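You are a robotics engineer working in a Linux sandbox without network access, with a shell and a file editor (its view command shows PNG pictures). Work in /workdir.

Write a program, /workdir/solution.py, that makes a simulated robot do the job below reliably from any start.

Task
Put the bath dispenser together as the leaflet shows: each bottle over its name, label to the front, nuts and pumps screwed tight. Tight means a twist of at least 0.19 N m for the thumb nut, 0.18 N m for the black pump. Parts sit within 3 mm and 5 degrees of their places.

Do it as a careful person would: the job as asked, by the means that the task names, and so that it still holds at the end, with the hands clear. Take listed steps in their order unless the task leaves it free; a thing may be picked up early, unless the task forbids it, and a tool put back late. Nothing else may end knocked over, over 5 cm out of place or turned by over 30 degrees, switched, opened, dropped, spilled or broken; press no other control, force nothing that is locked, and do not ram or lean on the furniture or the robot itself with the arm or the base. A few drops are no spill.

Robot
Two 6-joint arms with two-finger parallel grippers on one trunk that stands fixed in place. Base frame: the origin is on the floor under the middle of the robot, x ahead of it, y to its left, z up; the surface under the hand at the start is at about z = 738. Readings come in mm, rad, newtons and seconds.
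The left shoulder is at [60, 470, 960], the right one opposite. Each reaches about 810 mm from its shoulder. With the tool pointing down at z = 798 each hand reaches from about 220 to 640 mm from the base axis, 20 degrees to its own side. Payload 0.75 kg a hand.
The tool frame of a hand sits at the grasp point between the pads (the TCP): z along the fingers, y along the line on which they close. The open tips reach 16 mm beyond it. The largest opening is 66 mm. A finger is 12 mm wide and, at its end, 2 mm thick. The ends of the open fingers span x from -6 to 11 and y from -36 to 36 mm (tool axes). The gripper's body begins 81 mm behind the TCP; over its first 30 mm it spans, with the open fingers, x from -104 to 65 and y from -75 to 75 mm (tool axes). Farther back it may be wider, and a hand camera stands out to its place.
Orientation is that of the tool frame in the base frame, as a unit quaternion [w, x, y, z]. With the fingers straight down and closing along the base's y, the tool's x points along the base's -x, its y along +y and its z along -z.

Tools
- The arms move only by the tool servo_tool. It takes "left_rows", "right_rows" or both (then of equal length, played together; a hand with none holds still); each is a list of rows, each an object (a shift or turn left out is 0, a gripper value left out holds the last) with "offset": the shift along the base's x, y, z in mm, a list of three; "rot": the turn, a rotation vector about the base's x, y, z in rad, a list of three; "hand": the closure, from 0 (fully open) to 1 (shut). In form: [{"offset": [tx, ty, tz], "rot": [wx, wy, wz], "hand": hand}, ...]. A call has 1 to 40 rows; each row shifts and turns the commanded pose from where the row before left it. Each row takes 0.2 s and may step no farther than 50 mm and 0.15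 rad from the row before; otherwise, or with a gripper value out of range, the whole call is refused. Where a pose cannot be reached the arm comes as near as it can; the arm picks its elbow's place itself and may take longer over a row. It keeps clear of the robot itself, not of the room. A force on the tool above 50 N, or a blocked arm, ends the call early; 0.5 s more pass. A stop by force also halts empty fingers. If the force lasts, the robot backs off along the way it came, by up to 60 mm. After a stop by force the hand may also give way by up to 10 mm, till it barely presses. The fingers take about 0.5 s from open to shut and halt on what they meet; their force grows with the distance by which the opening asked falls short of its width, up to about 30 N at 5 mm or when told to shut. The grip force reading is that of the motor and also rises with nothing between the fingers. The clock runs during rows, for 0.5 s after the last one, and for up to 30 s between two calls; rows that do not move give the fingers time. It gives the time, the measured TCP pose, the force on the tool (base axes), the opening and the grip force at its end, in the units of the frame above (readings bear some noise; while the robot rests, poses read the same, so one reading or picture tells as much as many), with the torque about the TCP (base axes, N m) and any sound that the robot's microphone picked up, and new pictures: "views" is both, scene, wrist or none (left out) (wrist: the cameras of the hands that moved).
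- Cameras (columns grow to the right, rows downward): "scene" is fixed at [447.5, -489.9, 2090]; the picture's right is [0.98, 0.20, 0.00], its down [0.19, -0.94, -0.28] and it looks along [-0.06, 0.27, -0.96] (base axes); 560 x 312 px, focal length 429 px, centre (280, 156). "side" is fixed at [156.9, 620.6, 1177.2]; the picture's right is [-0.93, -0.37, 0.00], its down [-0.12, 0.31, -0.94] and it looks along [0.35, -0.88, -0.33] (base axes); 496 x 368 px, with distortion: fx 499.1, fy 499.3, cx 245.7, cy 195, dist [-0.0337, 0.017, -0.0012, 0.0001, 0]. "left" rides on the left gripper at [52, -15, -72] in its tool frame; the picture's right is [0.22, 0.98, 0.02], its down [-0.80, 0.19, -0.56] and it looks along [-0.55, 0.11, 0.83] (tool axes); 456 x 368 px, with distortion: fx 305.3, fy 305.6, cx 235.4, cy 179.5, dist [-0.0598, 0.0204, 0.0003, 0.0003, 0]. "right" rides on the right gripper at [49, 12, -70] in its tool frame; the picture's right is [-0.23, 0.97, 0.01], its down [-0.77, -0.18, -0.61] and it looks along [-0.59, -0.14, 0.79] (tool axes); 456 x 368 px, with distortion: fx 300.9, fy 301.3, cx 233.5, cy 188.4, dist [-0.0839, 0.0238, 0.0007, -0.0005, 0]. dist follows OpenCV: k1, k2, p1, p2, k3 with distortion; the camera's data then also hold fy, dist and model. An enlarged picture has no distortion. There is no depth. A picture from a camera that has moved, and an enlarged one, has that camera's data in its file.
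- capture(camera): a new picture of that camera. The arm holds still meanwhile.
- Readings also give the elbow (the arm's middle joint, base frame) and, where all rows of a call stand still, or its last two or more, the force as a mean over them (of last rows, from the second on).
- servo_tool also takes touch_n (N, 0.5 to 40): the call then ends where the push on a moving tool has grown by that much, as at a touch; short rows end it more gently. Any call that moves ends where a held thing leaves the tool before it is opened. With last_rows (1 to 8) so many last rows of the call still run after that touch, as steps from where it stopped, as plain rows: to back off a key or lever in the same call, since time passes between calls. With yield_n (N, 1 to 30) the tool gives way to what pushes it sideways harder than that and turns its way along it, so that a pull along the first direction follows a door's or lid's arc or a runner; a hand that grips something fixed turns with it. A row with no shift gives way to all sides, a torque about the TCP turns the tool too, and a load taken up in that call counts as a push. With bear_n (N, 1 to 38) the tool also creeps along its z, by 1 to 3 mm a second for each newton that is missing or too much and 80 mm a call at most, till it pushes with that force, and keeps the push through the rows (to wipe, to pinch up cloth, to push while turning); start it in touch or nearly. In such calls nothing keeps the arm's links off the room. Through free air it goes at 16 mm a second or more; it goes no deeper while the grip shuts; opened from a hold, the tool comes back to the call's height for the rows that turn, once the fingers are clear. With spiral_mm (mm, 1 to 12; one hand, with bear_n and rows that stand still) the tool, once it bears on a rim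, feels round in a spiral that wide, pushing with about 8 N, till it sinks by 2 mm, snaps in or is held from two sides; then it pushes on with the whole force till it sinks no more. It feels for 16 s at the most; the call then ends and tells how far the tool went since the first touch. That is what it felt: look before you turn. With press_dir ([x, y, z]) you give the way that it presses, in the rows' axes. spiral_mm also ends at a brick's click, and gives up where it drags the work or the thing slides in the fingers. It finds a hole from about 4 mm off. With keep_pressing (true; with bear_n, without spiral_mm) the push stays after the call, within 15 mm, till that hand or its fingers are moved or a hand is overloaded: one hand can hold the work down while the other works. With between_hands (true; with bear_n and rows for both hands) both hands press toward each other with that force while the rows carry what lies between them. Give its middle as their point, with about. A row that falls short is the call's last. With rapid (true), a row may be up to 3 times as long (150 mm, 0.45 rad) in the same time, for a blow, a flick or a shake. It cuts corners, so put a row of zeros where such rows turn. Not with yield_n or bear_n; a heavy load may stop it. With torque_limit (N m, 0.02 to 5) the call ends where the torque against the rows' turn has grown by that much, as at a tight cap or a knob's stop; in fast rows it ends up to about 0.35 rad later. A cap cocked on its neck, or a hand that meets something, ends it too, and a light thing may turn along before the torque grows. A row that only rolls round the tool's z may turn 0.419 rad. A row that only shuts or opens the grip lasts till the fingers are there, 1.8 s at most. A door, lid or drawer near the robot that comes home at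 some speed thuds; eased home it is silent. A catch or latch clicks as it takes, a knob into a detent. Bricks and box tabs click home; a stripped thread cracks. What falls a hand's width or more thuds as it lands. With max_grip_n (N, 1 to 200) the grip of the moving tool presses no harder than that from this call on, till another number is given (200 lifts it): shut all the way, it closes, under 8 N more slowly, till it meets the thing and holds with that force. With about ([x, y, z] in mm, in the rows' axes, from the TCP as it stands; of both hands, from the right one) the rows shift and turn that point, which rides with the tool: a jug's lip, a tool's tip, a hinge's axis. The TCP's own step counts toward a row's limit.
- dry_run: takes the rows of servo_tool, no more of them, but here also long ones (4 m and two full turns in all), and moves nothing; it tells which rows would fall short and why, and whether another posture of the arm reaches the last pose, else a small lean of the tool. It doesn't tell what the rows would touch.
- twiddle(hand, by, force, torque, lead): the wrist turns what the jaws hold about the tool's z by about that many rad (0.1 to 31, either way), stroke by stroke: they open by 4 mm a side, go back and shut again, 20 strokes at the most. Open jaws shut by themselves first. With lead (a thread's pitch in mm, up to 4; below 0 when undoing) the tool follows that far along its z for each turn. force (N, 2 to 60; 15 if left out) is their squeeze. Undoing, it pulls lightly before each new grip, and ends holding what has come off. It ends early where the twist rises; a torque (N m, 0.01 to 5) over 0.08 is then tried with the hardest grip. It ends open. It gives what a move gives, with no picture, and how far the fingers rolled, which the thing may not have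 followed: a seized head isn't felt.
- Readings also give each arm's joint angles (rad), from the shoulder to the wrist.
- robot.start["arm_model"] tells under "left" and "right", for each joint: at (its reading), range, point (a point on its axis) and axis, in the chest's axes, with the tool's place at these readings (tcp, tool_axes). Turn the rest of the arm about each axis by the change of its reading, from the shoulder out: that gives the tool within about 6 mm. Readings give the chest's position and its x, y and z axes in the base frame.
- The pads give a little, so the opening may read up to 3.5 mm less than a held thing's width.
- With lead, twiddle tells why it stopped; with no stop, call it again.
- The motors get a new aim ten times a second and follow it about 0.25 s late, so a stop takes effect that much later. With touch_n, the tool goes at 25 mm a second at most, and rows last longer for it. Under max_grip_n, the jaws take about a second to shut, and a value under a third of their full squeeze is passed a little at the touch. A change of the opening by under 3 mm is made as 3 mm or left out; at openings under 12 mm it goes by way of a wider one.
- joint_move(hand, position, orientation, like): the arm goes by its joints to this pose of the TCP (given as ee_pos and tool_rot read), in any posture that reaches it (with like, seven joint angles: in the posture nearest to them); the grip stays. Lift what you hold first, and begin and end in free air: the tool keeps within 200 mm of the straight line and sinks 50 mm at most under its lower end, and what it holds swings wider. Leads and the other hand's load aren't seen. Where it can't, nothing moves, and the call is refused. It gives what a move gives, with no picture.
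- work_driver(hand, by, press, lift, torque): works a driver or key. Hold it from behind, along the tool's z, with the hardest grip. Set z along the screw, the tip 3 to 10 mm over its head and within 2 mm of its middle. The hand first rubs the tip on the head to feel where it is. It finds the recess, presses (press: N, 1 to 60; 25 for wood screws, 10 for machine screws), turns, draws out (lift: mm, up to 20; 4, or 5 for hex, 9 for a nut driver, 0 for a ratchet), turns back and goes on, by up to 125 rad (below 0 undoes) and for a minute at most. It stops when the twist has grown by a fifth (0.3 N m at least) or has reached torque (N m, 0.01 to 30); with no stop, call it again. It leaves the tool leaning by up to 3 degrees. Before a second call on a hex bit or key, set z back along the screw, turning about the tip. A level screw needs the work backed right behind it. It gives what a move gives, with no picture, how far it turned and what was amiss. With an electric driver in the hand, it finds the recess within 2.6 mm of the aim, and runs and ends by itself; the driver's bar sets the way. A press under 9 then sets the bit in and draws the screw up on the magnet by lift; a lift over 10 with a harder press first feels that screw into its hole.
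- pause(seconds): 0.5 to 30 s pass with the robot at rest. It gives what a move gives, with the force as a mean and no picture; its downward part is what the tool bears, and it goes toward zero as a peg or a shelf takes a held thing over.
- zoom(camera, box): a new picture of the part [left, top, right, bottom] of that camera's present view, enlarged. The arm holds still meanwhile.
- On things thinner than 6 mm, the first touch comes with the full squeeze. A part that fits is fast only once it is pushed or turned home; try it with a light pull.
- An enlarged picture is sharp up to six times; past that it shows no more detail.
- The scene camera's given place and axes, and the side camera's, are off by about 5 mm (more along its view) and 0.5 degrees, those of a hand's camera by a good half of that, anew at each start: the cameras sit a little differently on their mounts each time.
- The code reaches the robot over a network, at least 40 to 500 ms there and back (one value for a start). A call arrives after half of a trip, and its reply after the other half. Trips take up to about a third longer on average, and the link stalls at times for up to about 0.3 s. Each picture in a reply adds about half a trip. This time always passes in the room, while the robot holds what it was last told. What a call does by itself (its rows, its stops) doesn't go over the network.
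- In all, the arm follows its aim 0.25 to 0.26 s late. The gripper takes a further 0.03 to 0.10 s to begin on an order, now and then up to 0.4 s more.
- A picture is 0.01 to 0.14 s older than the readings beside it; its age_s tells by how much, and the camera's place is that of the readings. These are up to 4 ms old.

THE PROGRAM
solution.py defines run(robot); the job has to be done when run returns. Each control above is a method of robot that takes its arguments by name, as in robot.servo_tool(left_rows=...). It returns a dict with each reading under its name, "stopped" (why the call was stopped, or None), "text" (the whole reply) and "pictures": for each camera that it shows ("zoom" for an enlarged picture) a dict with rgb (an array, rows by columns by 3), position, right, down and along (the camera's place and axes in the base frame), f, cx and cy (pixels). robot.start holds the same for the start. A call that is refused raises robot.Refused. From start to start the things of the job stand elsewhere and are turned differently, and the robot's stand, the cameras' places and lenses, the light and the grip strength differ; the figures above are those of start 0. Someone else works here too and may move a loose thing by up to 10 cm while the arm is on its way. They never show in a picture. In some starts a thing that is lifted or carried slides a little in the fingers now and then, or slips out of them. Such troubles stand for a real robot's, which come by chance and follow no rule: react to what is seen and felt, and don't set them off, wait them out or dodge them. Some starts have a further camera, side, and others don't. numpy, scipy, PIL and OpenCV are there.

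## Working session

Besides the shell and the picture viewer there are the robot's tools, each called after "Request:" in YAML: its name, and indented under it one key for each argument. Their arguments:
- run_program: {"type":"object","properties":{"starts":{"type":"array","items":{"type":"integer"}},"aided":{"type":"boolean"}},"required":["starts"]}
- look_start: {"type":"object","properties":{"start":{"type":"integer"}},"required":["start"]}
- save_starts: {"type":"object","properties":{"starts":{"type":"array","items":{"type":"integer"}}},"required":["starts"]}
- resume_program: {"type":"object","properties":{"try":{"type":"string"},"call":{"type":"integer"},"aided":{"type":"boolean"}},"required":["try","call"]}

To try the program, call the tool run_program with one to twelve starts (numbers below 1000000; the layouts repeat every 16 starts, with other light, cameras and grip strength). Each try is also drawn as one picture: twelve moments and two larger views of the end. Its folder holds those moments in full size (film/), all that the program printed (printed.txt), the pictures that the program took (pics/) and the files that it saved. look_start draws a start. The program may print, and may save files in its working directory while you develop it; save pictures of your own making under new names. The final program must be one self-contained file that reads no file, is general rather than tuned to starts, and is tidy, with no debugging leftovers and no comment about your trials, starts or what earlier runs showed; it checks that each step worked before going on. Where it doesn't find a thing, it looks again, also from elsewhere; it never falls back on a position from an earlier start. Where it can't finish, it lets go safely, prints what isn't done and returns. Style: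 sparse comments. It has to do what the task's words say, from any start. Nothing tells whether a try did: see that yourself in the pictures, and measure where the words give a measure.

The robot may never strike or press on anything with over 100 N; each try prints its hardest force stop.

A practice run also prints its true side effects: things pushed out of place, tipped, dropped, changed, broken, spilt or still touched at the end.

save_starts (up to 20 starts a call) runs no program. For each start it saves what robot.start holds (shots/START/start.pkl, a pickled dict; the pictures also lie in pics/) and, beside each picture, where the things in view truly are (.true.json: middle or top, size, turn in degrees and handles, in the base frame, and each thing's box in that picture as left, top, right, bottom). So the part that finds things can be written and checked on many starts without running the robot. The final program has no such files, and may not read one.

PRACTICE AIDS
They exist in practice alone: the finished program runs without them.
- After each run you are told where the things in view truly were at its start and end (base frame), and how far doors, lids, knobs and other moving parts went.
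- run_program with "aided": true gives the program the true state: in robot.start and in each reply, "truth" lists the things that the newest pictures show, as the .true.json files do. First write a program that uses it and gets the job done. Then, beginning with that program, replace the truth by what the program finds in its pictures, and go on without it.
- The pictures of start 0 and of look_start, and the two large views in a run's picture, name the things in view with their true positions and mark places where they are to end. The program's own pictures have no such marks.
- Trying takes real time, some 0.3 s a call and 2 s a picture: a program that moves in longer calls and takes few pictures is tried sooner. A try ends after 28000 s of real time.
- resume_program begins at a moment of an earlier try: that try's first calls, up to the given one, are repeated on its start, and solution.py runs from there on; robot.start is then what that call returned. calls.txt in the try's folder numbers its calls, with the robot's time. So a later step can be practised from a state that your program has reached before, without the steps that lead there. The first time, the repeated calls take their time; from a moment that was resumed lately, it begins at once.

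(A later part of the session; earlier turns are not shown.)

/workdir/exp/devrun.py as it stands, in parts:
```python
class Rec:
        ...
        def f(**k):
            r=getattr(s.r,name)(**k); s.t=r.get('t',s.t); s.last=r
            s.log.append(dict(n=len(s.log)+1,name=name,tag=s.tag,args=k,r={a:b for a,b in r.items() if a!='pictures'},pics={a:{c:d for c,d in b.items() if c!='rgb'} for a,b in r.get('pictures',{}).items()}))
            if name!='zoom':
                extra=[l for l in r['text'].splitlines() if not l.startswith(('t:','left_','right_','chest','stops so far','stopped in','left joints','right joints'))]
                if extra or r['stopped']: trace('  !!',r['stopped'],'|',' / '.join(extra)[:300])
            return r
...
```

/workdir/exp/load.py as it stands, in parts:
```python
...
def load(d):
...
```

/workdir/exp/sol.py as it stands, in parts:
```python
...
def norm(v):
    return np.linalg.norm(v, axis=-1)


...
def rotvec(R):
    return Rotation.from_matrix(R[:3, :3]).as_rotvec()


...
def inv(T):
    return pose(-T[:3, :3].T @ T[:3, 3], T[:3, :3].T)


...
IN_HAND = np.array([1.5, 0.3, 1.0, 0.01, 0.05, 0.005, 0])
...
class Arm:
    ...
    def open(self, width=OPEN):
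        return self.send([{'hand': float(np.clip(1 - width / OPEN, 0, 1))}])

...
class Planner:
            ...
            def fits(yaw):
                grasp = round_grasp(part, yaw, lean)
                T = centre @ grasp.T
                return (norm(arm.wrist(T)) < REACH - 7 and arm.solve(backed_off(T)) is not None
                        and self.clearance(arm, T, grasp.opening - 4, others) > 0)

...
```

```bash
cd /workdir && cat src/e_find.py; cat exp/e10.py exp/devrun.py; cat tmp/t.sh dev.sh build.py
```

```text
# ---------------------------------------------------------------- finding things

class Finder:
    """Slides the outline of a thing, as seen from above, over the edges of a view."""
    CELL, DIRECTIONS = 2, 12
    CORNER, CELLS = np.array([200, -590]), np.array([290, 560])

    def __init__(self, view, table):
        self.view, self.channels, self.maps, self.rim = view, cv2.split(view.smooth(0.7)), {}, 0
        x, y, w, h = cv2.boundingRect(view.flattened(view.valid, self.CORNER, self.CELLS, table, self.CELL)[1].astype(np.uint8))
        low = np.maximum((x - 30, y - 30), 0)
        self.corner, self.cells = self.CORNER + self.CELL * low, np.minimum((x + w + 30, y + h + 30), self.CELLS) - low

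    def edges(self, z):
        if z not in self.maps:
            size, doubled = self.cells + 2 * self.rim, 0
            for channel in self.channels:
                flat, valid = self.view.flattened(channel, self.corner - self.rim * self.CELL, size * self.CELL, z)
                gx, gy = cv2.Sobel(flat, -1, 1, 0, scale=1 / 8), cv2.Sobel(flat, -1, 0, 1, scale=1 / 8)
                doubled += np.dstack([gx * gx - gy * gy, 2 * gx * gy])
            doubled *= (cv2.erode(valid.astype(np.uint8), np.ones((7, 7))) / (norm(doubled) + 25))[..., None]
            doubled = (blur(doubled, 1.3) - 0.7 * blur(doubled, 5))[::self.CELL, ::self.CELL]
            self.maps[z] = [(doubled @ (100 * level(2 * PI * i / self.DIRECTIONS)[:2])).round().astype(np.int8)
                            for i in range(self.DIRECTIONS)]
        return self.maps[z]

    def scores(self, thing):
        eye = thing.place + 3000 * Z
        points, along = thing.outline(eye)
        use = np.flatnonzero(~thing.hides(points, eye) & (np.abs(along[:, 2]) < 0.5))
        use = use[::len(use) // 110 + 1]
        cells = (points[use, :2] / self.CELL).round().astype(int) + self.rim
        ways = ((heading(along[use].T) / PI + 0.5) * self.DIRECTIONS).round().astype(int) % self.DIRECTIONS
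        total = np.zeros(self.cells[::-1], np.int16)
        for (i, j), way, z in zip(cells, ways, 4 * (points[use, 2] / 4).round()):
            total += self.edges(z)[way][j:j + self.cells[1], i:i + self.cells[0]]
        return total / np.float32(100 * len(use))

    def search(self, variants, count, allowed=None):
        """The best places for any of the variants (things at x = y = 0), as pairs of score and thing."""
        best, which = np.full(self.cells[::-1], -1, np.float32), np.zeros(self.cells[::-1], int)
        self.rim = int(max(norm(variant.surface()[:, :2]).max() for variant in variants) / self.CELL) + 12
        for n, variant in enumerate(variants):
            scores = self.scores(variant)
            which[scores > best] = n
            best = np.maximum(best, scores)
        self.maps.clear()
        peaks = np.argwhere(best == cv2.dilate(best, np.ones((11, 11))))
        found = []
        for j, i in sorted(peaks, key=lambda peak: -best[tuple(peak)]):
            variant = variants[which[j, i]]
            thing = variant.at(shifted(variant.T, np.r_[self.corner + self.CELL * np.array([i, j]), 0]))
            if allowed is None or allowed(thing):
                found.append((float(best[j, i]), thing))
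            if len(found) == count:
                break
        return found


# In degrees: the range and step of the yaws of a standing thing; the tilts and rolls of a fallen one.
YAWS = dict(stand=(180, 1.5), plate=(180, 1.5), block=(180, 2), bottle=(90, 6), nut=(12, 12), pump=(360, 8))
FALLS = dict(bottle=((0, 20, 45, 70, 90, 110), (0, 45)), plate=((0, 15, 25, 38), (-45, 0, 45)),
             nut=((0, 38, 90, 180), (0,)), pump=((0, 30, 60, 90, 115, 180), range(0, 360, 60)))


def standing(kind, z, scale):
    return [Thing(kind, pose(Z * z, rot(Z * yaw)), scale) for yaw in np.radians(np.arange(0, *YAWS[kind]))]


def fallen(part, z, tilt):
    yaws, axis = np.radians(np.arange(0, 360, YAWS[part.kind][1])), X if part.kind == 'plate' else Z
    rolled = [part.resting(rot(Y * np.radians(tilt)) @ rot(axis * np.radians(roll)), z) for roll in FALLS[part.kind][1]]
    return [thing.at(pose(R=rot(Z * yaw)) @ thing.T) for thing in rolled for yaw in yaws]


def nearest_views(thing, views, count=5):
    points = thing.surface()
    return sorted(views, key=lambda view: -view.shows(points).mean() / norm(view.eye - thing.place))[:count]


def overlaps(thing, others):
    return any(np.mean(a.distance(b.core()) < (1 if a.kind == 'plate' else -4)) > 0.06
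               for other in others for a, b in ((thing, other), (other, thing)))


def candidates(finder, variants, count, others, views, spread, allowed=lambda thing: True):
    """Things fitted to the overview, each with a rating, the best first."""
    rated = []
    for score, thing in finder.search(variants, count, lambda t: allowed(t) and not overlaps(t, others)):
        shares = [fit(thing, [finder.view], others, spread, reaches=(3, 2, 1.4, 1))[0]]
        if views:
            shares.append(fit(thing.at(thing.T), nearest_views(thing, views), others, spread / 10, reaches=(2, 1.4, 1))[0])
        rated.append((score + 2 * np.mean(shares), thing))
    return sorted(rated, key=lambda pair: -pair[0])


def find_rest(plate, views, others):
    """The rest, of which only the ends stick out under the plate."""
    def support(rest):
        share, count = fit(rest, views, others, STANDING / 2 + GROWING, reaches=(5, 4, 3, 2, 1.4, 1))
        return (share - 0.25) * count

    trials = itertools.product((-4, 4), np.arange(-0.6, 0.61, 0.1), (0.97, 1.07, 1.17))
    return max((Thing('rest', plate.T @ pose(Y * y, rot(Z * yaw)), scale) for y, yaw, scale in trials), key=support)


def find_all(overview, views, table):
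    """The stand, the parts and what holds them: from the overview, or else from the hands' pictures."""
    things = []

    def take(count, variants, spread=STANDING, **options):
        wanted = len(things) + count
        for view in [overview] + views:
            for rating, thing in candidates(Finder(view, table), variants, count + 5, things, views, spread, **options):
                trace('candidate', view.name, thing.kind, rating, thing.place)  #D
                if rating > (0.95 if view is overview else 1.15) and not overlaps(thing, things):
                    things.append(thing)
                if len(things) == wanted:
                    return things[-1]
        raise Failed(f'a {variants[0].kind} was not found')

    stand = take(1, sum([standing('stand', table, k) for k in np.arange(0.88, 1.13, 0.03)], []), STANDING + GROWING)
    fit(stand, [overview] + nearest_views(stand, views, 10), [], STANDING + GROWING, reaches=(2, 1.4, 1, 1))
    k = stand.scale
    take(3, standing('bottle', table, k))
    plate = take(1, standing('plate', table + REST_TOP, k), STANDING + RISING)
    block = take(1, standing('block', table, k))
    take(3, standing('pump', table + BLOCK_TOP * k, k), allowed=lambda t: np.all(np.abs(block.local(t.place)[:2]) < (95, 12)))
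    things.append(find_rest(plate, [overview] + nearest_views(plate, views, 2), things))
    take(2, standing('nut', table, k))
    return things


class Tracker:
    """Finds the whole pose of a part that may have fallen, lie or lean anyhow."""

    def __init__(self, part, others, table):
        self.part, self.others, self.table = part, others, table
        self.random = np.random.default_rng(0)

    def gap(self, thing):
        """How far the thing floats over all that could bear it, or lies in the table."""
        points = thing.surface()
        height = points[:, 2].min() - self.table
        return max(-height, min([height] + [other.distance(points).min() for other in self.others]), 0)

    def rated(self, T, views):
        thing = self.part.at(T)
        spread = LOOSE if len(views) > 1 else LOOSE * (1, 1, 0.02, 0.3, 0.3, 1, 1)
        share, count = fit(thing, views, self.others, spread, pose(thing.middle()), (5, 4, 3, 2, 1.4, 1, 0.6))
        rating = share * count / (count + 15 * len(views)) - 0.01 * max(self.gap(thing) - (3 if len(views) > 1 else 20), 0)
        if self.part.hue is not None and views[0].name == 'scene':
            rating -= 0.5 * max(norm(bottle_hue(thing, views[0]) - self.part.hue) - 0.25, 0)
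        return rating, thing

    def best(self, poses, views):
        return sorted((self.rated(T, views) for T in poses), key=lambda pair: -pair[0])

    def leads(self, view, searched, heights):
        """Groups of poses that fit the searched part of one view at about the same spot, the likeliest first."""
        finder = Finder(searched, self.table)
        found = self.best([thing.T for z, tilt in itertools.product(heights, FALLS[self.part.kind][0])
                           for _, thing in finder.search(fallen(self.part, self.table + z, tilt), 3)], [view])
        while found and found[0][0] > 0.2:
            ray, size = unit(found[0][1].middle() - view.eye), np.ptp(self.part.core(), axis=0).max()
            near = [norm(np.cross(thing.middle() - view.eye, ray)) < 0.5 * size for _, thing in found]
            trace('lead', view.name, found[0][0], found[0][1].middle(), np.degrees(tilt_of(found[0][1].T)), sum(near))  #D
            yield [thing for _, thing in itertools.compress(found, near)][:16]
            found = list(itertools.compress(found, np.logical_not(near)))

    def settled(self, lead, views):
        """The best pose and its rating, from guesses along the first view's line of sight and from shaking them."""
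        found = self.best([shifted(t.T, by * unit(t.middle() - views[0].eye)) for t in lead for by in (-14, 0, 14)], views)
        for size in 0.5, 0.3, 0.15, 0.05:
            shaken = [shifted(turned(t.T, self.random.normal(0, size, 3) * 15 / self.radii(t) @ t.T[:3, :3].T, t.middle()),
                              self.random.normal(0, 3, 3)) for _, t in found[:4] * 5]
            found = sorted(found[:4] + self.best(shaken, views), key=lambda pair: -pair[0])
        rating, thing = found[0]
        for up in Z, -Z:
            if thing.T[:3, 2] @ up > np.cos(1.2 / self.radii(thing).max()):
                thing.T = turned(thing.T, aligning(thing.T[:3, 2], up), thing.middle())
        return rating, thing.T

    @staticmethod
    def radii(thing):
        extent = np.ptp(thing.local(thing.core()), axis=0) / 2
        return np.hypot(np.roll(extent, 1), np.roll(extent, 2))


# ---------------------------------------------------------------- reading labels and name tags

def front_patches(thing, xs, y, zs, views, others):
    """The colours of a grid on a thing's front from each view that shows it, with the view's sharpness."""
    grid = thing.point(np.stack(np.broadcast_arrays(xs, y, zs[:, None]), -1))
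    points = grid[::3, ::3].reshape(-1, 3)
    for view in views:
        facing = -unit(view.eye - points.mean(0)) @ thing.T[:3, 1]
        if facing > 0.1 and view.shows(points).all() and not any(t.hides(points, view.eye, 1).any() for t in others):
            yield sample(view.rgb, view.pixels(grid)).astype(float), min(facing * view.f / view.depth(points).mean(), 1)


def label_signs(bottle, views, others):
    """For each quarter turn: the evidence that it brings the label to the bottle's front."""
    zs, signs = np.arange(39.0, 94), np.zeros(4)
    shading = np.vander((zs - 66) / 28, 3)
    for quarter in range(4):
        face = bottle.at(bottle.T @ pose(R=rot(Z * quarter * PI / 2)))
        for patch, sharpness in front_patches(face, np.arange(-12.0, 13), -25, zs, views, others):
            profile, fits = np.log(patch.mean((1, 2)) + 5), []
            for shift in np.arange(-2, 2.1, 0.5) / max(sharpness, 0.25) ** 0.7:
                lines = sum(ink * np.exp(-0.5 * (zs - z - shift) ** 2 / (size ** 2 + 0.5 / sharpness ** 2))
                            for z, size, ink in LABEL_LINES)
                terms = np.c_[-lines, shading]
                weights = np.linalg.lstsq(terms, profile, rcond=None)[0]
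                fits.append(weights[0] / (np.std(profile - terms @ weights) + 0.008))
            trace('label', quarter, sharpness, max(fits))  #D
            signs[quarter] += max(sharpness - 0.13, 0) * np.clip(max(fits) - 3, -1.5, 2)
    return signs


def hue(colours):
    logs = np.log(np.reshape(colours, (-1, 3)) + 8)
    return np.median(logs - logs.mean(1, keepdims=True), axis=0)


def bottle_hue(bottle, view):
    rim = level(np.arange(0, 2 * PI, 0.1))
    rim = bottle.point(np.concatenate([rim / np.abs(rim).max(1, keepdims=True) * 21 + z * Z for z in (99, 102, 105)]))
    return hue(view.colours(rim))


def assign(seen, known):
    """For each seen hue the index of the known one that it is; one may be unseen."""
    seen, known = np.array(seen), np.array(known)
    if np.isnan(seen[:, 0]).sum() > 1:
        raise Failed('the name tags cannot be read')
    return min(itertools.permutations(range(len(known))), key=lambda order: np.nansum((seen - known[list(order)]) ** 2))


def tag_hues(stand, x, views, others):
    """The hue of a name tag against the slate, from each view that shows it."""
    patches = front_patches(stand, x + np.arange(-24.0, 25, 2), -45, np.arange(13.0, 38), views, others)
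    return [hue(patch[:14]) - hue(patch[20:]) for patch, _ in patches]
# fault injection: drop parts at random moments of the carry
KINDS=('bottle','plate','nut','pump'); SCREW=False; SHARE=dict(bottle=.6,plate=1,nut=1,pump=.67)
RNG=None; DUE=[None]
_travel=Cell.travel
def travel(self,arm,T):
    if not (arm.held and DUE[0] is arm.held): return _travel(self,arm,T)
    DUE[0]=None
    for o in self.arms.values():
        if o is not arm: self.park(o)
    path=self.route(arm,T); f=RNG.uniform(0,1); arm.go(path[:max(1,int(len(path)*f))],.7)
    part=arm.held; trace('DROP',part.kind,f,part.place-Z*self.table); arm.held=None; w=arm.width
    arm.open(w+5); arm.send([{},{}]); arm.held=part; arm.width=w; arm.shut()
Cell.travel=travel
if not SCREW: Handler.screw=lambda s,p: None
_install=Job.install
def install(self,part,spot):
    DUE[0]=part if part.kind in KINDS and RNG.uniform()<SHARE[part.kind] else None
    self.troubles=0
    try: _install(self,part,spot); trace('INSTALLED',part.kind,self.troubles); print('OK',part.kind,self.troubles)
    except (Failed,SystemError) as e:
        trace('GIVEUP',part.kind,e); print('GIVEUP',part.kind); self.done.append(part); self.release()
        if part.kind in('bottle','plate'): raise Failed('stop')
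Job.install=install
_release=Job.release
def release(self):
    _release(self); self.troubles+=1
    if self.troubles==4: raise SystemError
Job.release=release
def main(robot,run=run):
    global RNG
    RNG=np.random.default_rng(int(abs(robot.start['pictures']['scene']['position'][0])*100)+SALT); run(robot)
SALT=0
class Rec:
    def __init__(s,robot): s.r=robot; s.start=robot.start; s.log=[]; s.tag=''; s.Refused=robot.Refused; s.t=0
    def __getattr__(s,name):
        def f(**k):
            r=getattr(s.r,name)(**k); s.t=r.get('t',s.t); s.last=r
            s.log.append(dict(n=len(s.log)+1,name=name,tag=s.tag,args=k,r={a:b for a,b in r.items() if a!='pictures'},pics={a:{c:d for c,d in b.items() if c!='rgb'} for a,b in r.get('pictures',{}).items()}))
            if name!='zoom':
                extra=[l for l in r['text'].splitlines() if not l.startswith(('t:','left_','right_','chest','stops so far','stopped in','left joints','right joints'))]
                if extra or r['stopped']: trace('  !!',r['stopped'],'|',' / '.join(extra)[:300])
            return r
        return f
REC=None
def trace(*a):
    TRACE.append('%d %.0f '%(len(REC.log),REC.t)+' '.join(str(np.round(x,2)) if isinstance(x,(float,np.ndarray)) else str(x) for x in a))
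def from_truth(tr,k):
    out=[]
    for t in tr:
        kind=t['name'].split()[-1]
        if kind not in SHAPES: continue
        a=np.radians(t['yaw']); T=pose(np.r_[t['centre'][:2],t['foot_top_z'][0]],rot(Z*a))
        if kind=='pump': T=T@pose([0,7.8*k,TUBE*k],rot(-Z*PI/2))
        o=Thing(kind,T,k); o.name=t['name']; out.append(o)
    return out
def spy(p,size=60,word=None,cam=None):
    P=REC.start['pictures']; cam=cam or ('side' if 'side' in P else 'scene')
    r=REC.zoom(camera=cam,box=View(P[cam]).box_around(np.array([p]),size).tolist())
    n=sum(bool(e['pics']) for e in REC.log)
    trace('  spy pic#%d'%n,[(t['name'][-8:],t['centre'],t['yaw'],t['tilt'],t['foot_top_z']) for t in r.get('truth',[]) if word and word in t['name'] and norm((t['centre']-p)[:2])<40])
def run(robot):
    global REC
    REC=robot=Rec(robot); t0=time.time()
    try: main(robot)
    except Exception: trace(traceback.format_exc()); print(traceback.format_exc()[-300:])
    finally:
        pickle.dump(robot.log,open('log.pkl','wb')); open('trace.txt','w').write('\n'.join(TRACE)+'\n'); print('real',round(time.time()-t0))
def rel(a,b):
    d=inv(a)@b; return np.r_[d[:3,3],np.degrees(rotvec(d))].round(1)
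FITS=[]; VIEWS={}; _vi=View.__init__
def _vi2(s,data,arm=None): _vi(s,data,arm); s.n=len(REC.log) if REC else 0
View.__init__=_vi2
_fit=fit
def fit(thing,views,others,spread,pivot=None,*a,**k):
    T=thing.T; r=_fit(thing,views,others,spread,pivot,*a,**k)
    if len(views)<5 and views[0].valid.size<4e5 and len(a)==0:
        FITS.append(dict(n=len(REC.log),kind=thing.kind,T0=T,T=thing.T,k=thing.scale,others=[(o.kind,o.T) for o in others],spread=spread,pivot=pivot,kw=k,r=r,views=[v.n for v in views]))
        for v in views: VIEWS[v.n]=dict(T=v.T,name=v.name,valid=np.packbits(v.valid))
    return r
_run=run
def run(robot):
    try: _run(robot)
    finally: pickle.dump((FITS,VIEWS),open('fits.pkl','wb'))
NOTES=[]
def note(part,T,lead,views,others):
    tr=[t for e in REC.log[-12:] for t in e['r'].get('truth',[]) if t['name'].endswith(part.kind)]
    tr=min(tr,key=lambda t:norm(t['centre']-part.at(T).middle())) if tr else None
    trace('  TRUE',tr and (tr['centre'],tr['tilt'],tr['foot_top_z']))
    NOTES.append(dict(n=len(REC.log),kind=part.kind,k=part.scale,hue=part.hue,T=T,lead=[t.T for t in lead],truth=tr,others=[(o.kind,o.T,o.scale) for o in others],views=[(v.n,v.name,v.T,np.packbits(v.valid)) for v in views]))
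    pickle.dump(NOTES,open('notes.pkl','wb'))
#!/bin/bash
# t.sh run start pattern [width]
grep -E "$3" /workdir/runs/$1_start$2/trace.txt | sed -E 's/  +/ /g; s/\[ /[/g; s/, / /g; s/\.0\b//g; s/\. / /g' | cut -c1-${4:-170}
#!/bin/bash
cd /workdir && python3 build.py exp/main.py "$@" exp/devrun.py
"""usage: build.py [dev files...]; with none, the final program is built."""
import sys,glob,re
final=len(sys.argv)==1
parts=[open(f).read() for f in sorted(glob.glob('/workdir/src/*.py'))]
s='\n\n'.join(p.rstrip('\n')+'\n' for p in parts)
if final:
    s=''.join(l for l in s.splitlines(True) if not l.rstrip().endswith('#D'))
else:
    s+='\n\n'+open('/workdir/exp/dev.py').read()
    open('/workdir/exp/sol.py','w').write(s)
    for f in sys.argv[1:]:
        if f!='-': s+='\n\n'+open(f).read()
open('/workdir/solution.py','w').write(s)
compile(s,'solution.py','exec')
```

```bash
cd /workdir; ls; ls runs 2>/dev/null | tail -30
```

```text
build.py
dev.sh
exp
pics
runs
shots
solution.py
src
start0
tmp
018_start26
018_start41
018_start57
018_start8
018_start9
019_start10
019_start11
019_start12
019_start13
019_start14
019_start15
019_start2
019_start3
019_start4
019_start6
019_start7
019_start9
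020_start12
020_start24
020_start28
020_start8
020_start9
022_start11
022_start14
022_start15
022_start2
022_start21
022_start28
022_start4
022_start6
```

```bash
cd /workdir && cat exp/off.py exp/dev.py exp/main.py tmp/ed.py tmp/rf.py | head -120; cat tmp/plan.py tmp/par.sh
```

```text
import sys; sys.path[:0]=['/workdir/exp','/workdir/tmp']
from sol import *
from tr import truth
def from_truth(tr):
    out=[]; k=[t for t in tr if 'stand' in t['name']][0]['size'][0]/280
    for t in tr:
        kind=t['name'].split()[-1]
        if kind not in SHAPES: continue
        a=np.radians(t['yaw']); T=pose(np.r_[t['centre'][:2],t['foot_top_z'][0]],rot(Z*a))
        if kind=='pump': T=T@pose([0,7.8*k,TUBE*k],rot(-Z*PI/2))
        if kind=='block': T=T@pose(R=rot(Z*PI/2))
        if kind=='rest': T[2,3]=t['foot_top_z'][1]
        o=Thing(kind,T,k if kind!='rest' else t['size'][0]/114); o.name=t['name']; out.append(o)
    if not any(t.kind=='block' for t in out):
        p=np.array([t.place for t in out if t.kind=='pump']); out.append(Thing('block',pose(p.mean(0)-Z*k*BLOCK_TOP,rot(Z*heading(p[2]-p[0]))),k)); out[-1].name='block'
    if not any(t.kind=='rest' for t in out): out.append(Thing('rest',[t for t in out if t.kind=='plate'][0].T,1.05))
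    return out
class FR: pass
def world(i):
    P=Planner(); P.robot=FR(); P.robot.start=pickle.load(open(f'/workdir/shots/{i}/start.pkl','rb'))
    P.arms={h:Arm(P,h) for h in('left','right')}; P.things=from_truth(truth(i)); P.table=[t for t in P.things if t.kind=='stand'][0].place[2]
    return P
import pickle, time, sys, os, traceback
np.set_printoptions(precision=2,suppress=True,linewidth=200)
TRACE=[]
def trace(*a):
    TRACE.append(' '.join(str(np.round(x,2)) if isinstance(x,(float,np.ndarray)) else str(x) for x in a))
def rel(a,b):
    d=inv(a)@b; return np.r_[d[:3,3],np.degrees(rotvec(d))].round(1)
def note(*a): pass
main=run
def sub(f,a,b):
    f='/workdir/'+f; s=open(f).read(); assert s.count(a)==1,(f,a,s.count(a)); open(f,'w').write(s.replace(a,b))
def cut(f,a,b,new):
    f='/workdir/'+f; s=open(f).read(); assert s.count(a)==1,(f,a,s.count(a)); i=s.index(a); j=s.index(b,i+1) if b else len(s); open(f,'w').write(s[:i]+new+s[j:])
import sys; sys.path[:0]=['/workdir/exp','/workdir/tmp']
from off import *; from load import load; from mont import mont
class Run:
    def __init__(s,d):
        s.L=load(d); s.F,s.V=pickle.load(open(f'/workdir/runs/{d}/fits.pkl','rb'))
    def view(s,n):
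        v=View(list(s.L[n-1]['pics'].values())[0]); v.T=s.V[n]['T']; v.name=s.V[n]['name']; v.valid=np.unpackbits(s.V[n]['valid'])[:v.valid.size].reshape(v.valid.shape); return v
    def fits(s,n): return [f for f in s.F if f['n']==n]
    def get(s,f): return Thing(f['kind'],f['T'],f['k']),[s.view(n) for n in f['views']],[Thing(k,T,f['k']) for k,T in f['others']]
def draw(v,things,others=[],cols=((0,255,0),(0,0,255),(255,0,0)),up=1):
    im=cv2.resize(v.rgb[:,:,::-1].copy(),None,fx=up,fy=up)
    for t,c in zip(things,cols):
        p,_=seen_edges(v,t,others)
        for u in (v.pixels(p)+.5)*up-.5: cv2.circle(im,tuple(u.round().astype(int)),1,c,-1)
    return im
import sys; sys.path[:0]=['/workdir/exp']
from off import *
SEED=int(os.environ.get('SEED',0)); ONLY=os.environ.get('ONLY','bnp')
def bring(P,t,goal,out):
    s=t.kind[:2]+':'
    for n in P.every('nut') if t.kind not in LEAD else []:
        if P.hemmed_in(n,t,goal): bring(P,n,None,out)
    for leg in range(4):
        try: w=P.next_leg(t,goal); a,g,to=w.arm,w.grasp,w.end
        except Failed:
            s+='FAIL'; t.T=t.T if goal is None else goal; break
        s+='%s%d'%(a.name[0].upper(),round(np.degrees(g.lean)))+('n' if t.kind=='bottle' and g.width<30 else '')+('@%d'%abs(apply(g.T,(PAD_X,0,13))[0])+'h'*g.in_hole+('D%d'%norm(to[:3,3]-t.place))*(g.lift==0)+'s'*int(abs(g.T[2,1])>.01) if t.kind=='plate' else '')+'!'*MARGINS.index(P.margin)
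        try:
            a.q=a.kin.joints(t.T@g.T); a.held,a.grip,a.width=t,inv(g.T),g.width; a.rounding=0*Z
            h=P.haul(a) if t.kind=='bottle' and a.strain(a.T) else 0*Z
            a.q=a.kin.joints(shifted(t.T@g.T,Z*g.lift+h))
            if norm(h): s+='H%d'%norm(h)
            if a.strain(a.T)>.05: s+='S%.1f'%a.strain(a.T)
            if g.lift: P.route(a,shifted(to@g.T,Z*g.lift))
        except Failed: s+='NOROUTE'
        a.held=None; t.T=to
        if goal is None or norm(to[:3,3]-goal[:3,3])<1: break
    out.append(s)
def screw(P,t,turns,out):
    sw=P.sweeps(t); a=None; tot=0; L=[]
    try:
        while tot<turns*2*PI and len(L)<40:
            a,l,ys=P.next_stroke(t,sw,a); d=min(ys[0]-ys[-1],turns*2*PI-tot+.01); tot+=d; t.T=t.T@pose(R=rot(-Z*d)); L.append((a.name[0].upper(),round(np.degrees(l))))
    except Failed: out[-1]+='STUCK'
    out[-1]+='(%d%s%d)'%(len(L),''.join(sorted({x[0] for x in L})),max([x[1] for x in L]+[0])); t.T=shifted(t.T,-5*Z)
for i in map(int,sys.argv[1:]):
    rng=np.random.default_rng(SEED*100+i)
    P=world(i); K=lambda k:[t for t in P.things if t.kind==k]; S=K('stand')[0]; out=[]; t0=time.time(); at=lambda *p: pose(S.point(p),S.T[:3,:3])
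    if SEED:
        for t in P.things:
            if t.kind in('block','pump','rest'): continue
            for _ in range(30):
                n=t.at(shifted(turned(t.T,Z*rng.uniform(-1,1)*(3 if t.kind=='bottle' else .15),t.place),np.r_[rng.uniform(-25,25,2),0]))
                if all(o.distance(n.surface()).min()>22 and n.distance(o.surface()).min()>22 for o in P.besides(t) if o.kind!='rest'):
                    if t.kind=='plate': K('rest')[0].T=n.T@inv(t.T)@K('rest')[0].T
                    t.T=n.T; break
    for b,x in zip(sorted(K('bottle'),key=lambda t:t.name)[::-1] if not SEED else rng.permutation(K('bottle')),(-72,0,72)):
        if 'b' in ONLY: bring(P,b,at(x,0,FLOOR),out)
        else: b.T=at(x,0,FLOOR)
    bring(P,K('plate')[0],at(0,0,POST_TOP),out)
    if 'n' in ONLY:
        for t,x in zip(sorted(K('nut'),key=lambda t:t.place[0]),(-STUD_X,STUD_X)): bring(P,t,at(x,0,NUT_SET),out); screw(P,t,6,out)
    if 'p' in ONLY:
        for t,x in zip(sorted(K('pump'),key=lambda t:t.place[0]),(-72,0,72)): bring(P,t,at(x,0,FLOOR+PUMP_SET),out); screw(P,t,rng.uniform(1.7,2.7),out)
    print(i,*out,'%.0fs'%(time.time()-t0),flush=True)
#!/bin/bash
cd /workdir; (python3 $1 0 1 2 3 4 5 6 7 > tmp/o1.txt 2>&1 &  python3 $1 8 9 10 11 12 13 14 15 > tmp/o2.txt 2>&1; wait); cat tmp/o1.txt tmp/o2.txt
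```

```bash
cd /workdir && cat > tmp/sl.py <<'E'
import sys,glob,pickle,itertools; sys.path[:0]=['exp']
from sol import *
rows=[]
for d in sorted(sum([glob.glob('runs/%s_*'%r) for r in sys.argv[1:]],[])):
    try: F,V=pickle.load(open(d+'/fits.pkl','rb'))
    except Exception: continue
    F=[f for f in F if np.array_equal(f['spread'],IN_HAND)]
    n=0
    for call,g in itertools.groupby(F,lambda f:f['n']):
        g=list(g); n+=1
        b=max(g,key=lambda f:f['r'][0]); D=inv(g[0]['T0'])@b['T']; D0=inv(g[0]['T0'])@g[0]['T']
        if norm(D[:3,3])>3 and (b['r'][0]>g[0]['r'][0]+.02 or norm(D0[:3,3])>3):
            print(d[5:],call,b['kind'],'first %.2f best %.2f'%(g[0]['r'][0],b['r'][0]),b['r'][1],D0[:3,3].round(0),D[:3,3].round(0),np.degrees(norm(rotvec(D))).round(0))
    rows.append(n)
print(sum(rows))
E
python3 build.py - && python3 tmp/sl.py 019 020 022 | cut -c1-130 | head -70
```

```text
019_start11 163 bottle first 0.76 best 0.76 153 [4. 0. 1.] [3. 0. 1.] 0.0
019_start11 220 bottle first 0.68 best 0.71 388 [ 3. -0. -2.] [ 3. -0. -2.] 1.0
019_start11 223 bottle first 0.64 best 0.64 357 [-4. -0. -0.] [-4. -0. -0.] 2.0
019_start11 371 plate first 0.49 best 0.76 814 [2. 3. 0.] [ -2.   0. -23.] 12.0
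019_start11 374 plate first 0.24 best 0.43 853 [-0. -1.  1.] [1. 1. 9.] 3.0
019_start11 388 plate first 0.26 best 0.35 497 [-0.  0. -2.] [ -0.  -1. -11.] 6.0
019_start13 286 bottle first 0.48 best 0.60 198 [-1. -0.  0.] [ -1.  -0. -32.] 0.0
019_start13 634 nut first 0.92 best 0.97 79 [ 1. -0. -1.] [  1.  -0. -32.] 1.0
019_start2 174 bottle first 0.54 best 0.60 336 [-0. -0.  0.] [ 0. -9.  1.] 6.0
019_start3 187 bottle first 0.45 best 0.64 291 [ 2. -0. -3.] [ 1.  1. -6.] 1.0
019_start4 307 plate first 0.30 best 0.59 473 [-0.  0. -1.] [  3.   1. -25.] 12.0
019_start4 310 plate first 0.30 best 0.34 587 [-1.  1. -3.] [  0.  -2. -15.] 7.0
019_start6 202 bottle first 0.71 best 0.71 301 [-10.   1.   1.] [-10.   1.   1.] 6.0
019_start7 341 plate first 0.29 best 0.47 447 [ 0. -4. -1.] [ 0. -4. -0.] 27.0
019_start7 344 plate first 0.79 best 0.83 403 [-0. -1. -3.] [-0. -1. -3.] 8.0
020_start12 109 plate first 0.71 best 0.73 399 [ 0. -3.  1.] [-0. -3.  1.] 1.0
020_start12 163 plate first 0.74 best 0.74 418 [-0. -4.  1.] [-0. -4.  1.] 1.0
020_start12 244 plate first 0.69 best 0.70 428 [-0. -4.  0.] [-0. -4.  0.] 1.0
020_start9 163 plate first 0.45 best 0.75 586 [-0.  0.  0.] [-1. -1. -9.] 6.0
020_start9 190 plate first 0.76 best 0.76 399 [ -3.  -0. -19.] [ -2.  -0. -21.] 12.0
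022_start11 436 plate first 0.84 best 0.84 599 [ 1. -0.  3.] [ 1. -0.  3.] 1.0
022_start11 474 plate first 0.87 best 0.87 481 [-0.  3.  1.] [-0.  3.  0.] 3.0
022_start14 126 bottle first 0.36 best 0.42 190 [-2. -1. -0.] [-4. -2.  0.] 3.0
022_start14 411 bottle first 0.45 best 0.88 110 [-1.  0.  1.] [  2.   0. -12.] 0.0
022_start15 178 bottle first 0.57 best 0.65 297 [-1. -1. -2.] [-0. -0. -5.] 1.0
022_start15 273 bottle first 0.43 best 0.50 259 [-1.  1. -1.] [-1.  1. -4.] 1.0
022_start15 299 bottle first 0.60 best 0.72 232 [-1. -0. -3.] [-1. -0. -6.] 1.0
022_start21 182 bottle first 0.52 best 0.55 232 [-2.  1. -1.] [-5.  0. -0.] 2.0
022_start21 185 bottle first 0.53 best 0.54 236 [-3.  1.  1.] [-4.  1.  1.] 2.0
022_start28 222 bottle first 0.65 best 0.66 522 [ 1. -0. -4.] [ 1. -0. -4.] 0.0
022_start6 174 bottle first 0.65 best 0.71 92 [-0. -0. -0.] [ 0.  7. -0.] 5.0
022_start6 197 bottle first 0.54 best 0.60 252 [ 0.  2. -0.] [ 0.  7. -1.] 5.0
022_start6 200 bottle first 0.66 best 0.70 261 [ 0.  4. -2.] [ 0.  3. -2.] 2.0
022_start6 359 bottle first 0.40 best 0.48 182 [ 0. -0. -0.] [ 0. 30.  7.] 32.0
022_start6 365 bottle first 0.46 best 0.64 238 [ 1. -1. -0.] [ -0. -30.  10.] 32.0
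315
```

```bash
cd /workdir && cat tmp/trk.py tmp/ov.py exp/load.py; for s in 2 4 6 11 14 15 21 28; do echo "== $s"; tmp/t.sh 022 $s "REFOUND|  TRUE" 90 | paste - - | cut -c1-170; done
```

```text
import sys; sys.path[:0]=['/workdir/exp','/workdir/tmp']
from ov import *
import resource
for d,kind,a,b,at in (('017_start1','bottle',3,4,(322,-6)),('020_start24','plate',1,-1,None)):
    R=Run(d); O=overviews(R); f=[f for f in R.F if f['kind']==kind and f['n']>O[a][0]][0]; part,_,others=R.get(f); table=others[0].place[2]
    t0=time.time(); TRACE.clear(); tr=Tracker(part,others,table); ch=changed(O[a][1],O[b][1],[part.surface()])
    lead=next(tr.leads(O[b][1],ch,(0,40,80,120))); print(TRACE,time.time()-t0)
    for t in lead[:6]: print(round(tr.rated(t.T,[O[b][1]])[0],2),t.middle(),round(np.degrees(tilt_of(t.T))))
    if kind=='bottle':
        P=world(1); P.things=others+[part]; P.table=table; part.T=[t for t in lead if abs(tilt_of(t.T)-PI/2)<.2][0].T
        for leg in range(3):
            t0=time.time(); w=P.next_leg(part,None); part.T=w.end; print(w.arm.name,np.degrees(w.grasp.lean),w.end[:3,3],tilt_of(w.end),time.time()-t0)
            if upright(part): break
import sys; sys.path[:0]=['/workdir/exp','/workdir/tmp']
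from rf import *
def overviews(R):
    """stitched overviews of a run: list of (call number, view)"""
    out=[];cur=[]
    T=[v['T'] for v in R.V.values() if v['name']=='scene']
    for e in R.L+[dict(name='x')]:
        if e['name']=='zoom' and e['args']['camera']=='scene': cur.append(e)
        else:
            if len(cur)>5:
                w=[round(c['args']['box'][2]-c['args']['box'][0],2) for c in cur]; m=max(set(w),key=w.count)
                v=stitched([View(c['pics']['zoom']) for c,a in zip(cur,w) if a==m]); v.T=T[-1] if T else v.T; out.append((cur[-1]['n'],v))
            cur=[]
    return out
def flat(v,p,z,half=150,step=.5):
    n=int(2*half/step); return cv2.flip(cv2.transpose(v.flattened(v.rgb,np.array(p[:2])-half,(n,n),z,step)[0]),-1)[:,:,::-1].copy()
import pickle,glob,cv2,json,os,numpy as np
def load(d):
    d='/workdir/runs/'+d
    L=pickle.load(open(d+'/log.pkl','rb'))
    ns=sorted({int(os.path.basename(f).split('_')[0]) for f in glob.glob(d+'/pics/*.png')}-{0}); k=0
    for e in L:
        if e['pics']:
            for c,p in e['pics'].items():
                p['file']=f'{d}/pics/{ns[k]:03d}_{c}.png'
                p['rgb']=cv2.imread(p['file'])[:,:,::-1].copy()
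            k+=1
    return L
== 2
141 246 REFOUND bottle 0.46 3 [634.54 118.86 764.4 ] 90.08 0.5	141 246 TRUE ([635 128 766] 90 [741 791])
147 288 REFOUND bottle 0.44 3 [448.84 260.62 764.83] 89.92 1.42	147 288 TRUE ([454 259 766] 90 [741 791])
153 330 REFOUND bottle 0.55 3 [392.97 165.83 810.89] 0 1.78	153 330 TRUE ([394 163 807] 0 [741 874])
180 419 REFOUND bottle 0.48 3 [448.85 260.48 764.99] 90.02 1.64	180 419 TRUE ([454 259 766] 90 [741 791])
207 513 REFOUND bottle 0.48 3 [448.81 260.61 764.78] 90.04 1.48	207 513 TRUE ([454 259 766] 90 [741 791])
== 4
141 221 REFOUND bottle 0.61 3 [581.63 175.02 784.97] 79.19 2.33	141 221 TRUE ([586 179 784] 79 [746 822])
147 261 REFOUND bottle 0.33 3 [536.05 211.08 866.75] 11.43 0	147 261 TRUE ([586 179 784] 79 [746 822])
150 300 REFOUND bottle 0.72 1 [589.67 180.85 769.03] 78.53 16.24	150 300 TRUE ([586 179 784] 79 [746 822])
165 323 REFOUND bottle 0.37 1 [577.98 237.23 796.55] 90.18 0	165 323 TRUE ([586 179 784] 79 [746 822])
168 364 REFOUND bottle 0.79 1 [585.88 181.61 773.89] 78.37 13.74	168 364 TRUE ([586 179 784] 79 [746 822])
183 384 REFOUND bottle 0.34 1 [570.48 216.69 836.24] 85.64 0	183 384 TRUE ([586 179 784] 79 [746 822])
192 444 REFOUND bottle 0.6 3 [581.82 174.93 785.4 ] 79.6 0	192 444 TRUE ([586 179 784] 79 [746 822])
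== 6
145 224 REFOUND bottle 0.6 3 [533.28 365.84 811.01] 0 1.52	145 224 TRUE ([526 363 806] 0 [743 869])
151 266 REFOUND bottle 0.41 3 [544.96 284.89 767.9 ] 91.16 0.67	151 266 TRUE ([541 278 766] 90 [743 790])
318 582 REFOUND bottle 0.36 3 [590.71 -33.58 769 ] 85.26 4.77	318 582 TRUE ([593 59 773] 90 [743 804])
326 624 REFOUND bottle 0.59 3 [592.56 57.71 772.78] 90.12 2.32	326 624 TRUE ([593 59 773] 90 [743 804])
334 681 REFOUND plate 0.68 3 [639.99 -56.8 757.49] 0 0	334 681 TRUE ([636 -60 756] 0 [754 759])
397 860 REFOUND bottle 0.55 3 [593.04 58.74 767.98] 90.08 1.84	397 860 TRUE ([594 60 766] 90 [743 790])
404 907 REFOUND plate 0.64 3 [641.19 -57.74 758.19] 0 0.25	404 907 TRUE ([637 -60 756] 0 [754 759])
431 990 REFOUND bottle 0.61 3 [606.25 91.42 767.78] 89.71 1.85	431 990 TRUE ([594 60 766] 90 [743 790])
== 11
142 222 REFOUND bottle 0.44 3 [500.15 47.4 842.01] 0 1.95	142 222 TRUE ([505 47 839] 0 [773 905])
250 398 REFOUND bottle 0.59 3 [400.4 55.1 802.47] 0 1.48	250 398 TRUE ([405 57 800] 0 [734 866])
461 744 REFOUND plate 0.62 3 [603 -137.76 746.62] 1.21 2.36	461 744 TRUE ([604 -136 748] 0 [746 751])
582 940 REFOUND nut 0.7 3 [366.02 -15.8 740.43] 0 0.09	582 940 TRUE ([367 -14 742] 0 [734 750])
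608 994 REFOUND nut 0.68 3 [446.53 -6.84 740.24] 0 0.1	608 994 TRUE ([447 -5 742] 0 [734 750])
685 1113 REFOUND nut 0.69 3 [386.45 -237.42 740.37] 0 0.03	685 1113 TRUE ([388 -235 742] 0 [734 750])
817 1300 REFOUND pump 0.64 3 [409.8 -336.12 858.31] 0 0	817 1300 TRUE ([410 -339 815] 0 [751 879])
913 1435 REFOUND pump 0.69 3 [479.6 -361.51 858 ] 0 0	913 1435 TRUE ([480 -364 815] 0 [751 879])
== 14
149 237 REFOUND bottle 0.6 3 [508.41 209.7 801.36] 0 1.3	149 237 TRUE ([506 215 798] 0 [735 860])
280 520 REFOUND bottle 0.63 3 [398.61 3.69 801.55] 0 1.49	280 520 TRUE ([390 7 798] 0 [735 860])
280 520 REFOUND bottle 0.58 1 [398.58 3.91 804.78] 0 0	280 520 TRUE ([390 7 798] 0 [735 860])
280 520 REFOUND nut 0.53 1 [379.14 -7.95 730.6 ] 172.99 13.27	280 520 TRUE ([432 -218 743] 180 [735 750])
344 690 REFOUND bottle 0.45 3 [390.96 9.13 801.63] 0 0	344 690 TRUE ([390 10 798] 0 [735 860])
390 781 REFOUND bottle 0.61 1 [386.29 -10.38 807.58] 0 7.52	390 781 TRUE ([377 -7 798] 0 [735 860])
390 781 REFOUND bottle 0.61 1 [386.16 -10.24 812.32] 0 0	390 781 TRUE ([377 -7 798] 0 [735 860])
== 15
112 152 REFOUND bottle 0.46 3 [573.92 243.55 803.92] 0 1.64	112 152 TRUE ([570 239 799] 0 [738 861])
156 235 REFOUND bottle 0.41 3 [530.32 260.03 803.72] 0 1.44	156 235 TRUE ([532 254 799] 0 [738 861])
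389 580 REFOUND plate 0.44 3 [567.01 109.64 745.76] 3.91 1.75	389 580 TRUE ([565 107 747] 3 [738 757])
471 697 REFOUND nut 0.73 1 [423.86 -105.78 749.1 ] 101.21 2.19	471 697 TRUE ([377 -99 749] 90 [733 765])
488 724 REFOUND nut 0.44 3 [428.02 -110.52 746.77] 85.56 3.56	488 724 TRUE ([377 -99 749] 90 [733 765])
503 741 REFOUND nut 0.57 1 [427.5 -110.76 750.12] 85.52 0.22	503 741 TRUE ([377 -99 749] 90 [733 765])
553 798 REFOUND nut 0.6 3 [492.07 -239.28 745.8 ] 0 0.03	553 798 TRUE ([488 -241 745] 0 [738 752])
694 991 REFOUND pump 0.54 3 [721.65 16.44 755.17] 97.78 0.55	694 991 TRUE ([742 -24 755] 98 [725 785])
716 1052 REFOUND pump 0.49 3 [721.28 16.16 754.63] 97.6 0.57	716 1052 TRUE ([742 -24 755] 98 [725 785])
738 1112 REFOUND pump 0.46 3 [721.25 16.29 754.58] 96.93 0.47	738 1112 TRUE ([742 -24 755] 98 [725 785])
== 21
322 558 REFOUND bottle 0.53 3 [381.46 6.08 800.53] 56.85 1.09	322 558 TRUE ([383 10 799] 57 [745 853])
511 939 REFOUND plate 0.54 3 [304.73 -30.67 747.35] 0 0.62	511 939 TRUE ([310 -30 748] 0 [746 750])
600 1102 REFOUND nut 0.6 3 [391.52 -198.2 752.71] 0 0.03	600 1102 TRUE ([396 -198 753] 0 [746 761])
669 1201 REFOUND nut 0.66 1 [469.29 -182.06 864.1 ] 12.16 0	669 1201 TRUE ([454 -304 753] 0 [746 761])
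680 1201 REFOUND nut 0.66 1 [468.89 -183.22 863.17] 18.39 0	680 1201 TRUE ([454 -304 753] 0 [746 761])
691 1201 REFOUND nut 0.66 1 [469.11 -182.2 863.71] 13.07 0	691 1201 TRUE ([454 -304 753] 0 [746 761])
737 1334 REFOUND pump 0.4 3 [439.3 -263.43 771.23] 94.8 1.51	737 1334 TRUE ([405 -256 773] 98 [738 808])
743 1365 REFOUND pump 0.3 3 [443.42 -267.06 840.89] 25.46 0.3	743 1365 TRUE ([405 -253 773] 98 [738 808])
749 1406 REFOUND pump 0.33 3 [440.08 -264.08 767.21] 95.84 4.14	749 1406 TRUE ([404 -249 773] 98 [737 808])
755 1430 REFOUND pump 0.5 3 [402.94 -403.73 865.51] 0 0	755 1430 TRUE ([404 -407 823] 0 [762 885])
780 1486 REFOUND pump 0.6 3 [440.19 -262.11 759.21] 97.83 0.57	780 1486 TRUE ([404 -249 773] 98 [737 808])
814 1573 REFOUND pump 0.6 3 [440.06 -261.91 758.42] 97.82 2.63	814 1573 TRUE ([404 -249 773] 98 [737 808])
880 1714 REFOUND pump 0.5 3 [513.51 -379.6 758.74] 99.65 0.8	880 1714 TRUE ([544 -410 774] 98 [742 805])
901 1774 REFOUND pump 0.52 3 [513.41 -379.88 757.68] 100 1.59	901 1774 TRUE ([544 -410 774] 98 [742 805])
922 1832 REFOUND pump 0.54 3 [513.39 -379.82 757.83] 99.88 2.8	922 1832 TRUE ([544 -410 774] 98 [742 805])
975 1942 REFOUND pump 0.57 3 [581.32 -190.72 763.1 ] 90.97 0	975 1942 TRUE ([601 -151 758] 90 [734 782])
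996 2002 REFOUND pump 0.59 3 [583.18 -191.08 762.85] 90.7 0	996 2002 TRUE ([601 -151 758] 90 [734 782])
1017 2059 REFOUND pump 0.59 3 [583.04 -191.14 763.17] 90.78 0	1017 2059 TRUE ([601 -151 758] 90 [734 782])
== 28
133 211 REFOUND bottle 0.42 3 [472.45 268.76 809.75] 0 1.34	133 211 TRUE ([475 265 807] 0 [745 869])
309 499 REFOUND bottle 0.55 3 [344.9 -127.16 767.66] 89.78 1.99	309 499 TRUE ([342 -123 769] 90 [745 792])
366 624 REFOUND bottle 0.56 3 [337.67 33.97 767.08] 90.05 1.39	366 624 TRUE ([341 31 769] 90 [745 792])
395 695 REFOUND bottle 0.56 3 [337.62 33.98 767.09] 90.08 1.46	395 695 TRUE ([341 31 769] 90 [745 792])
```

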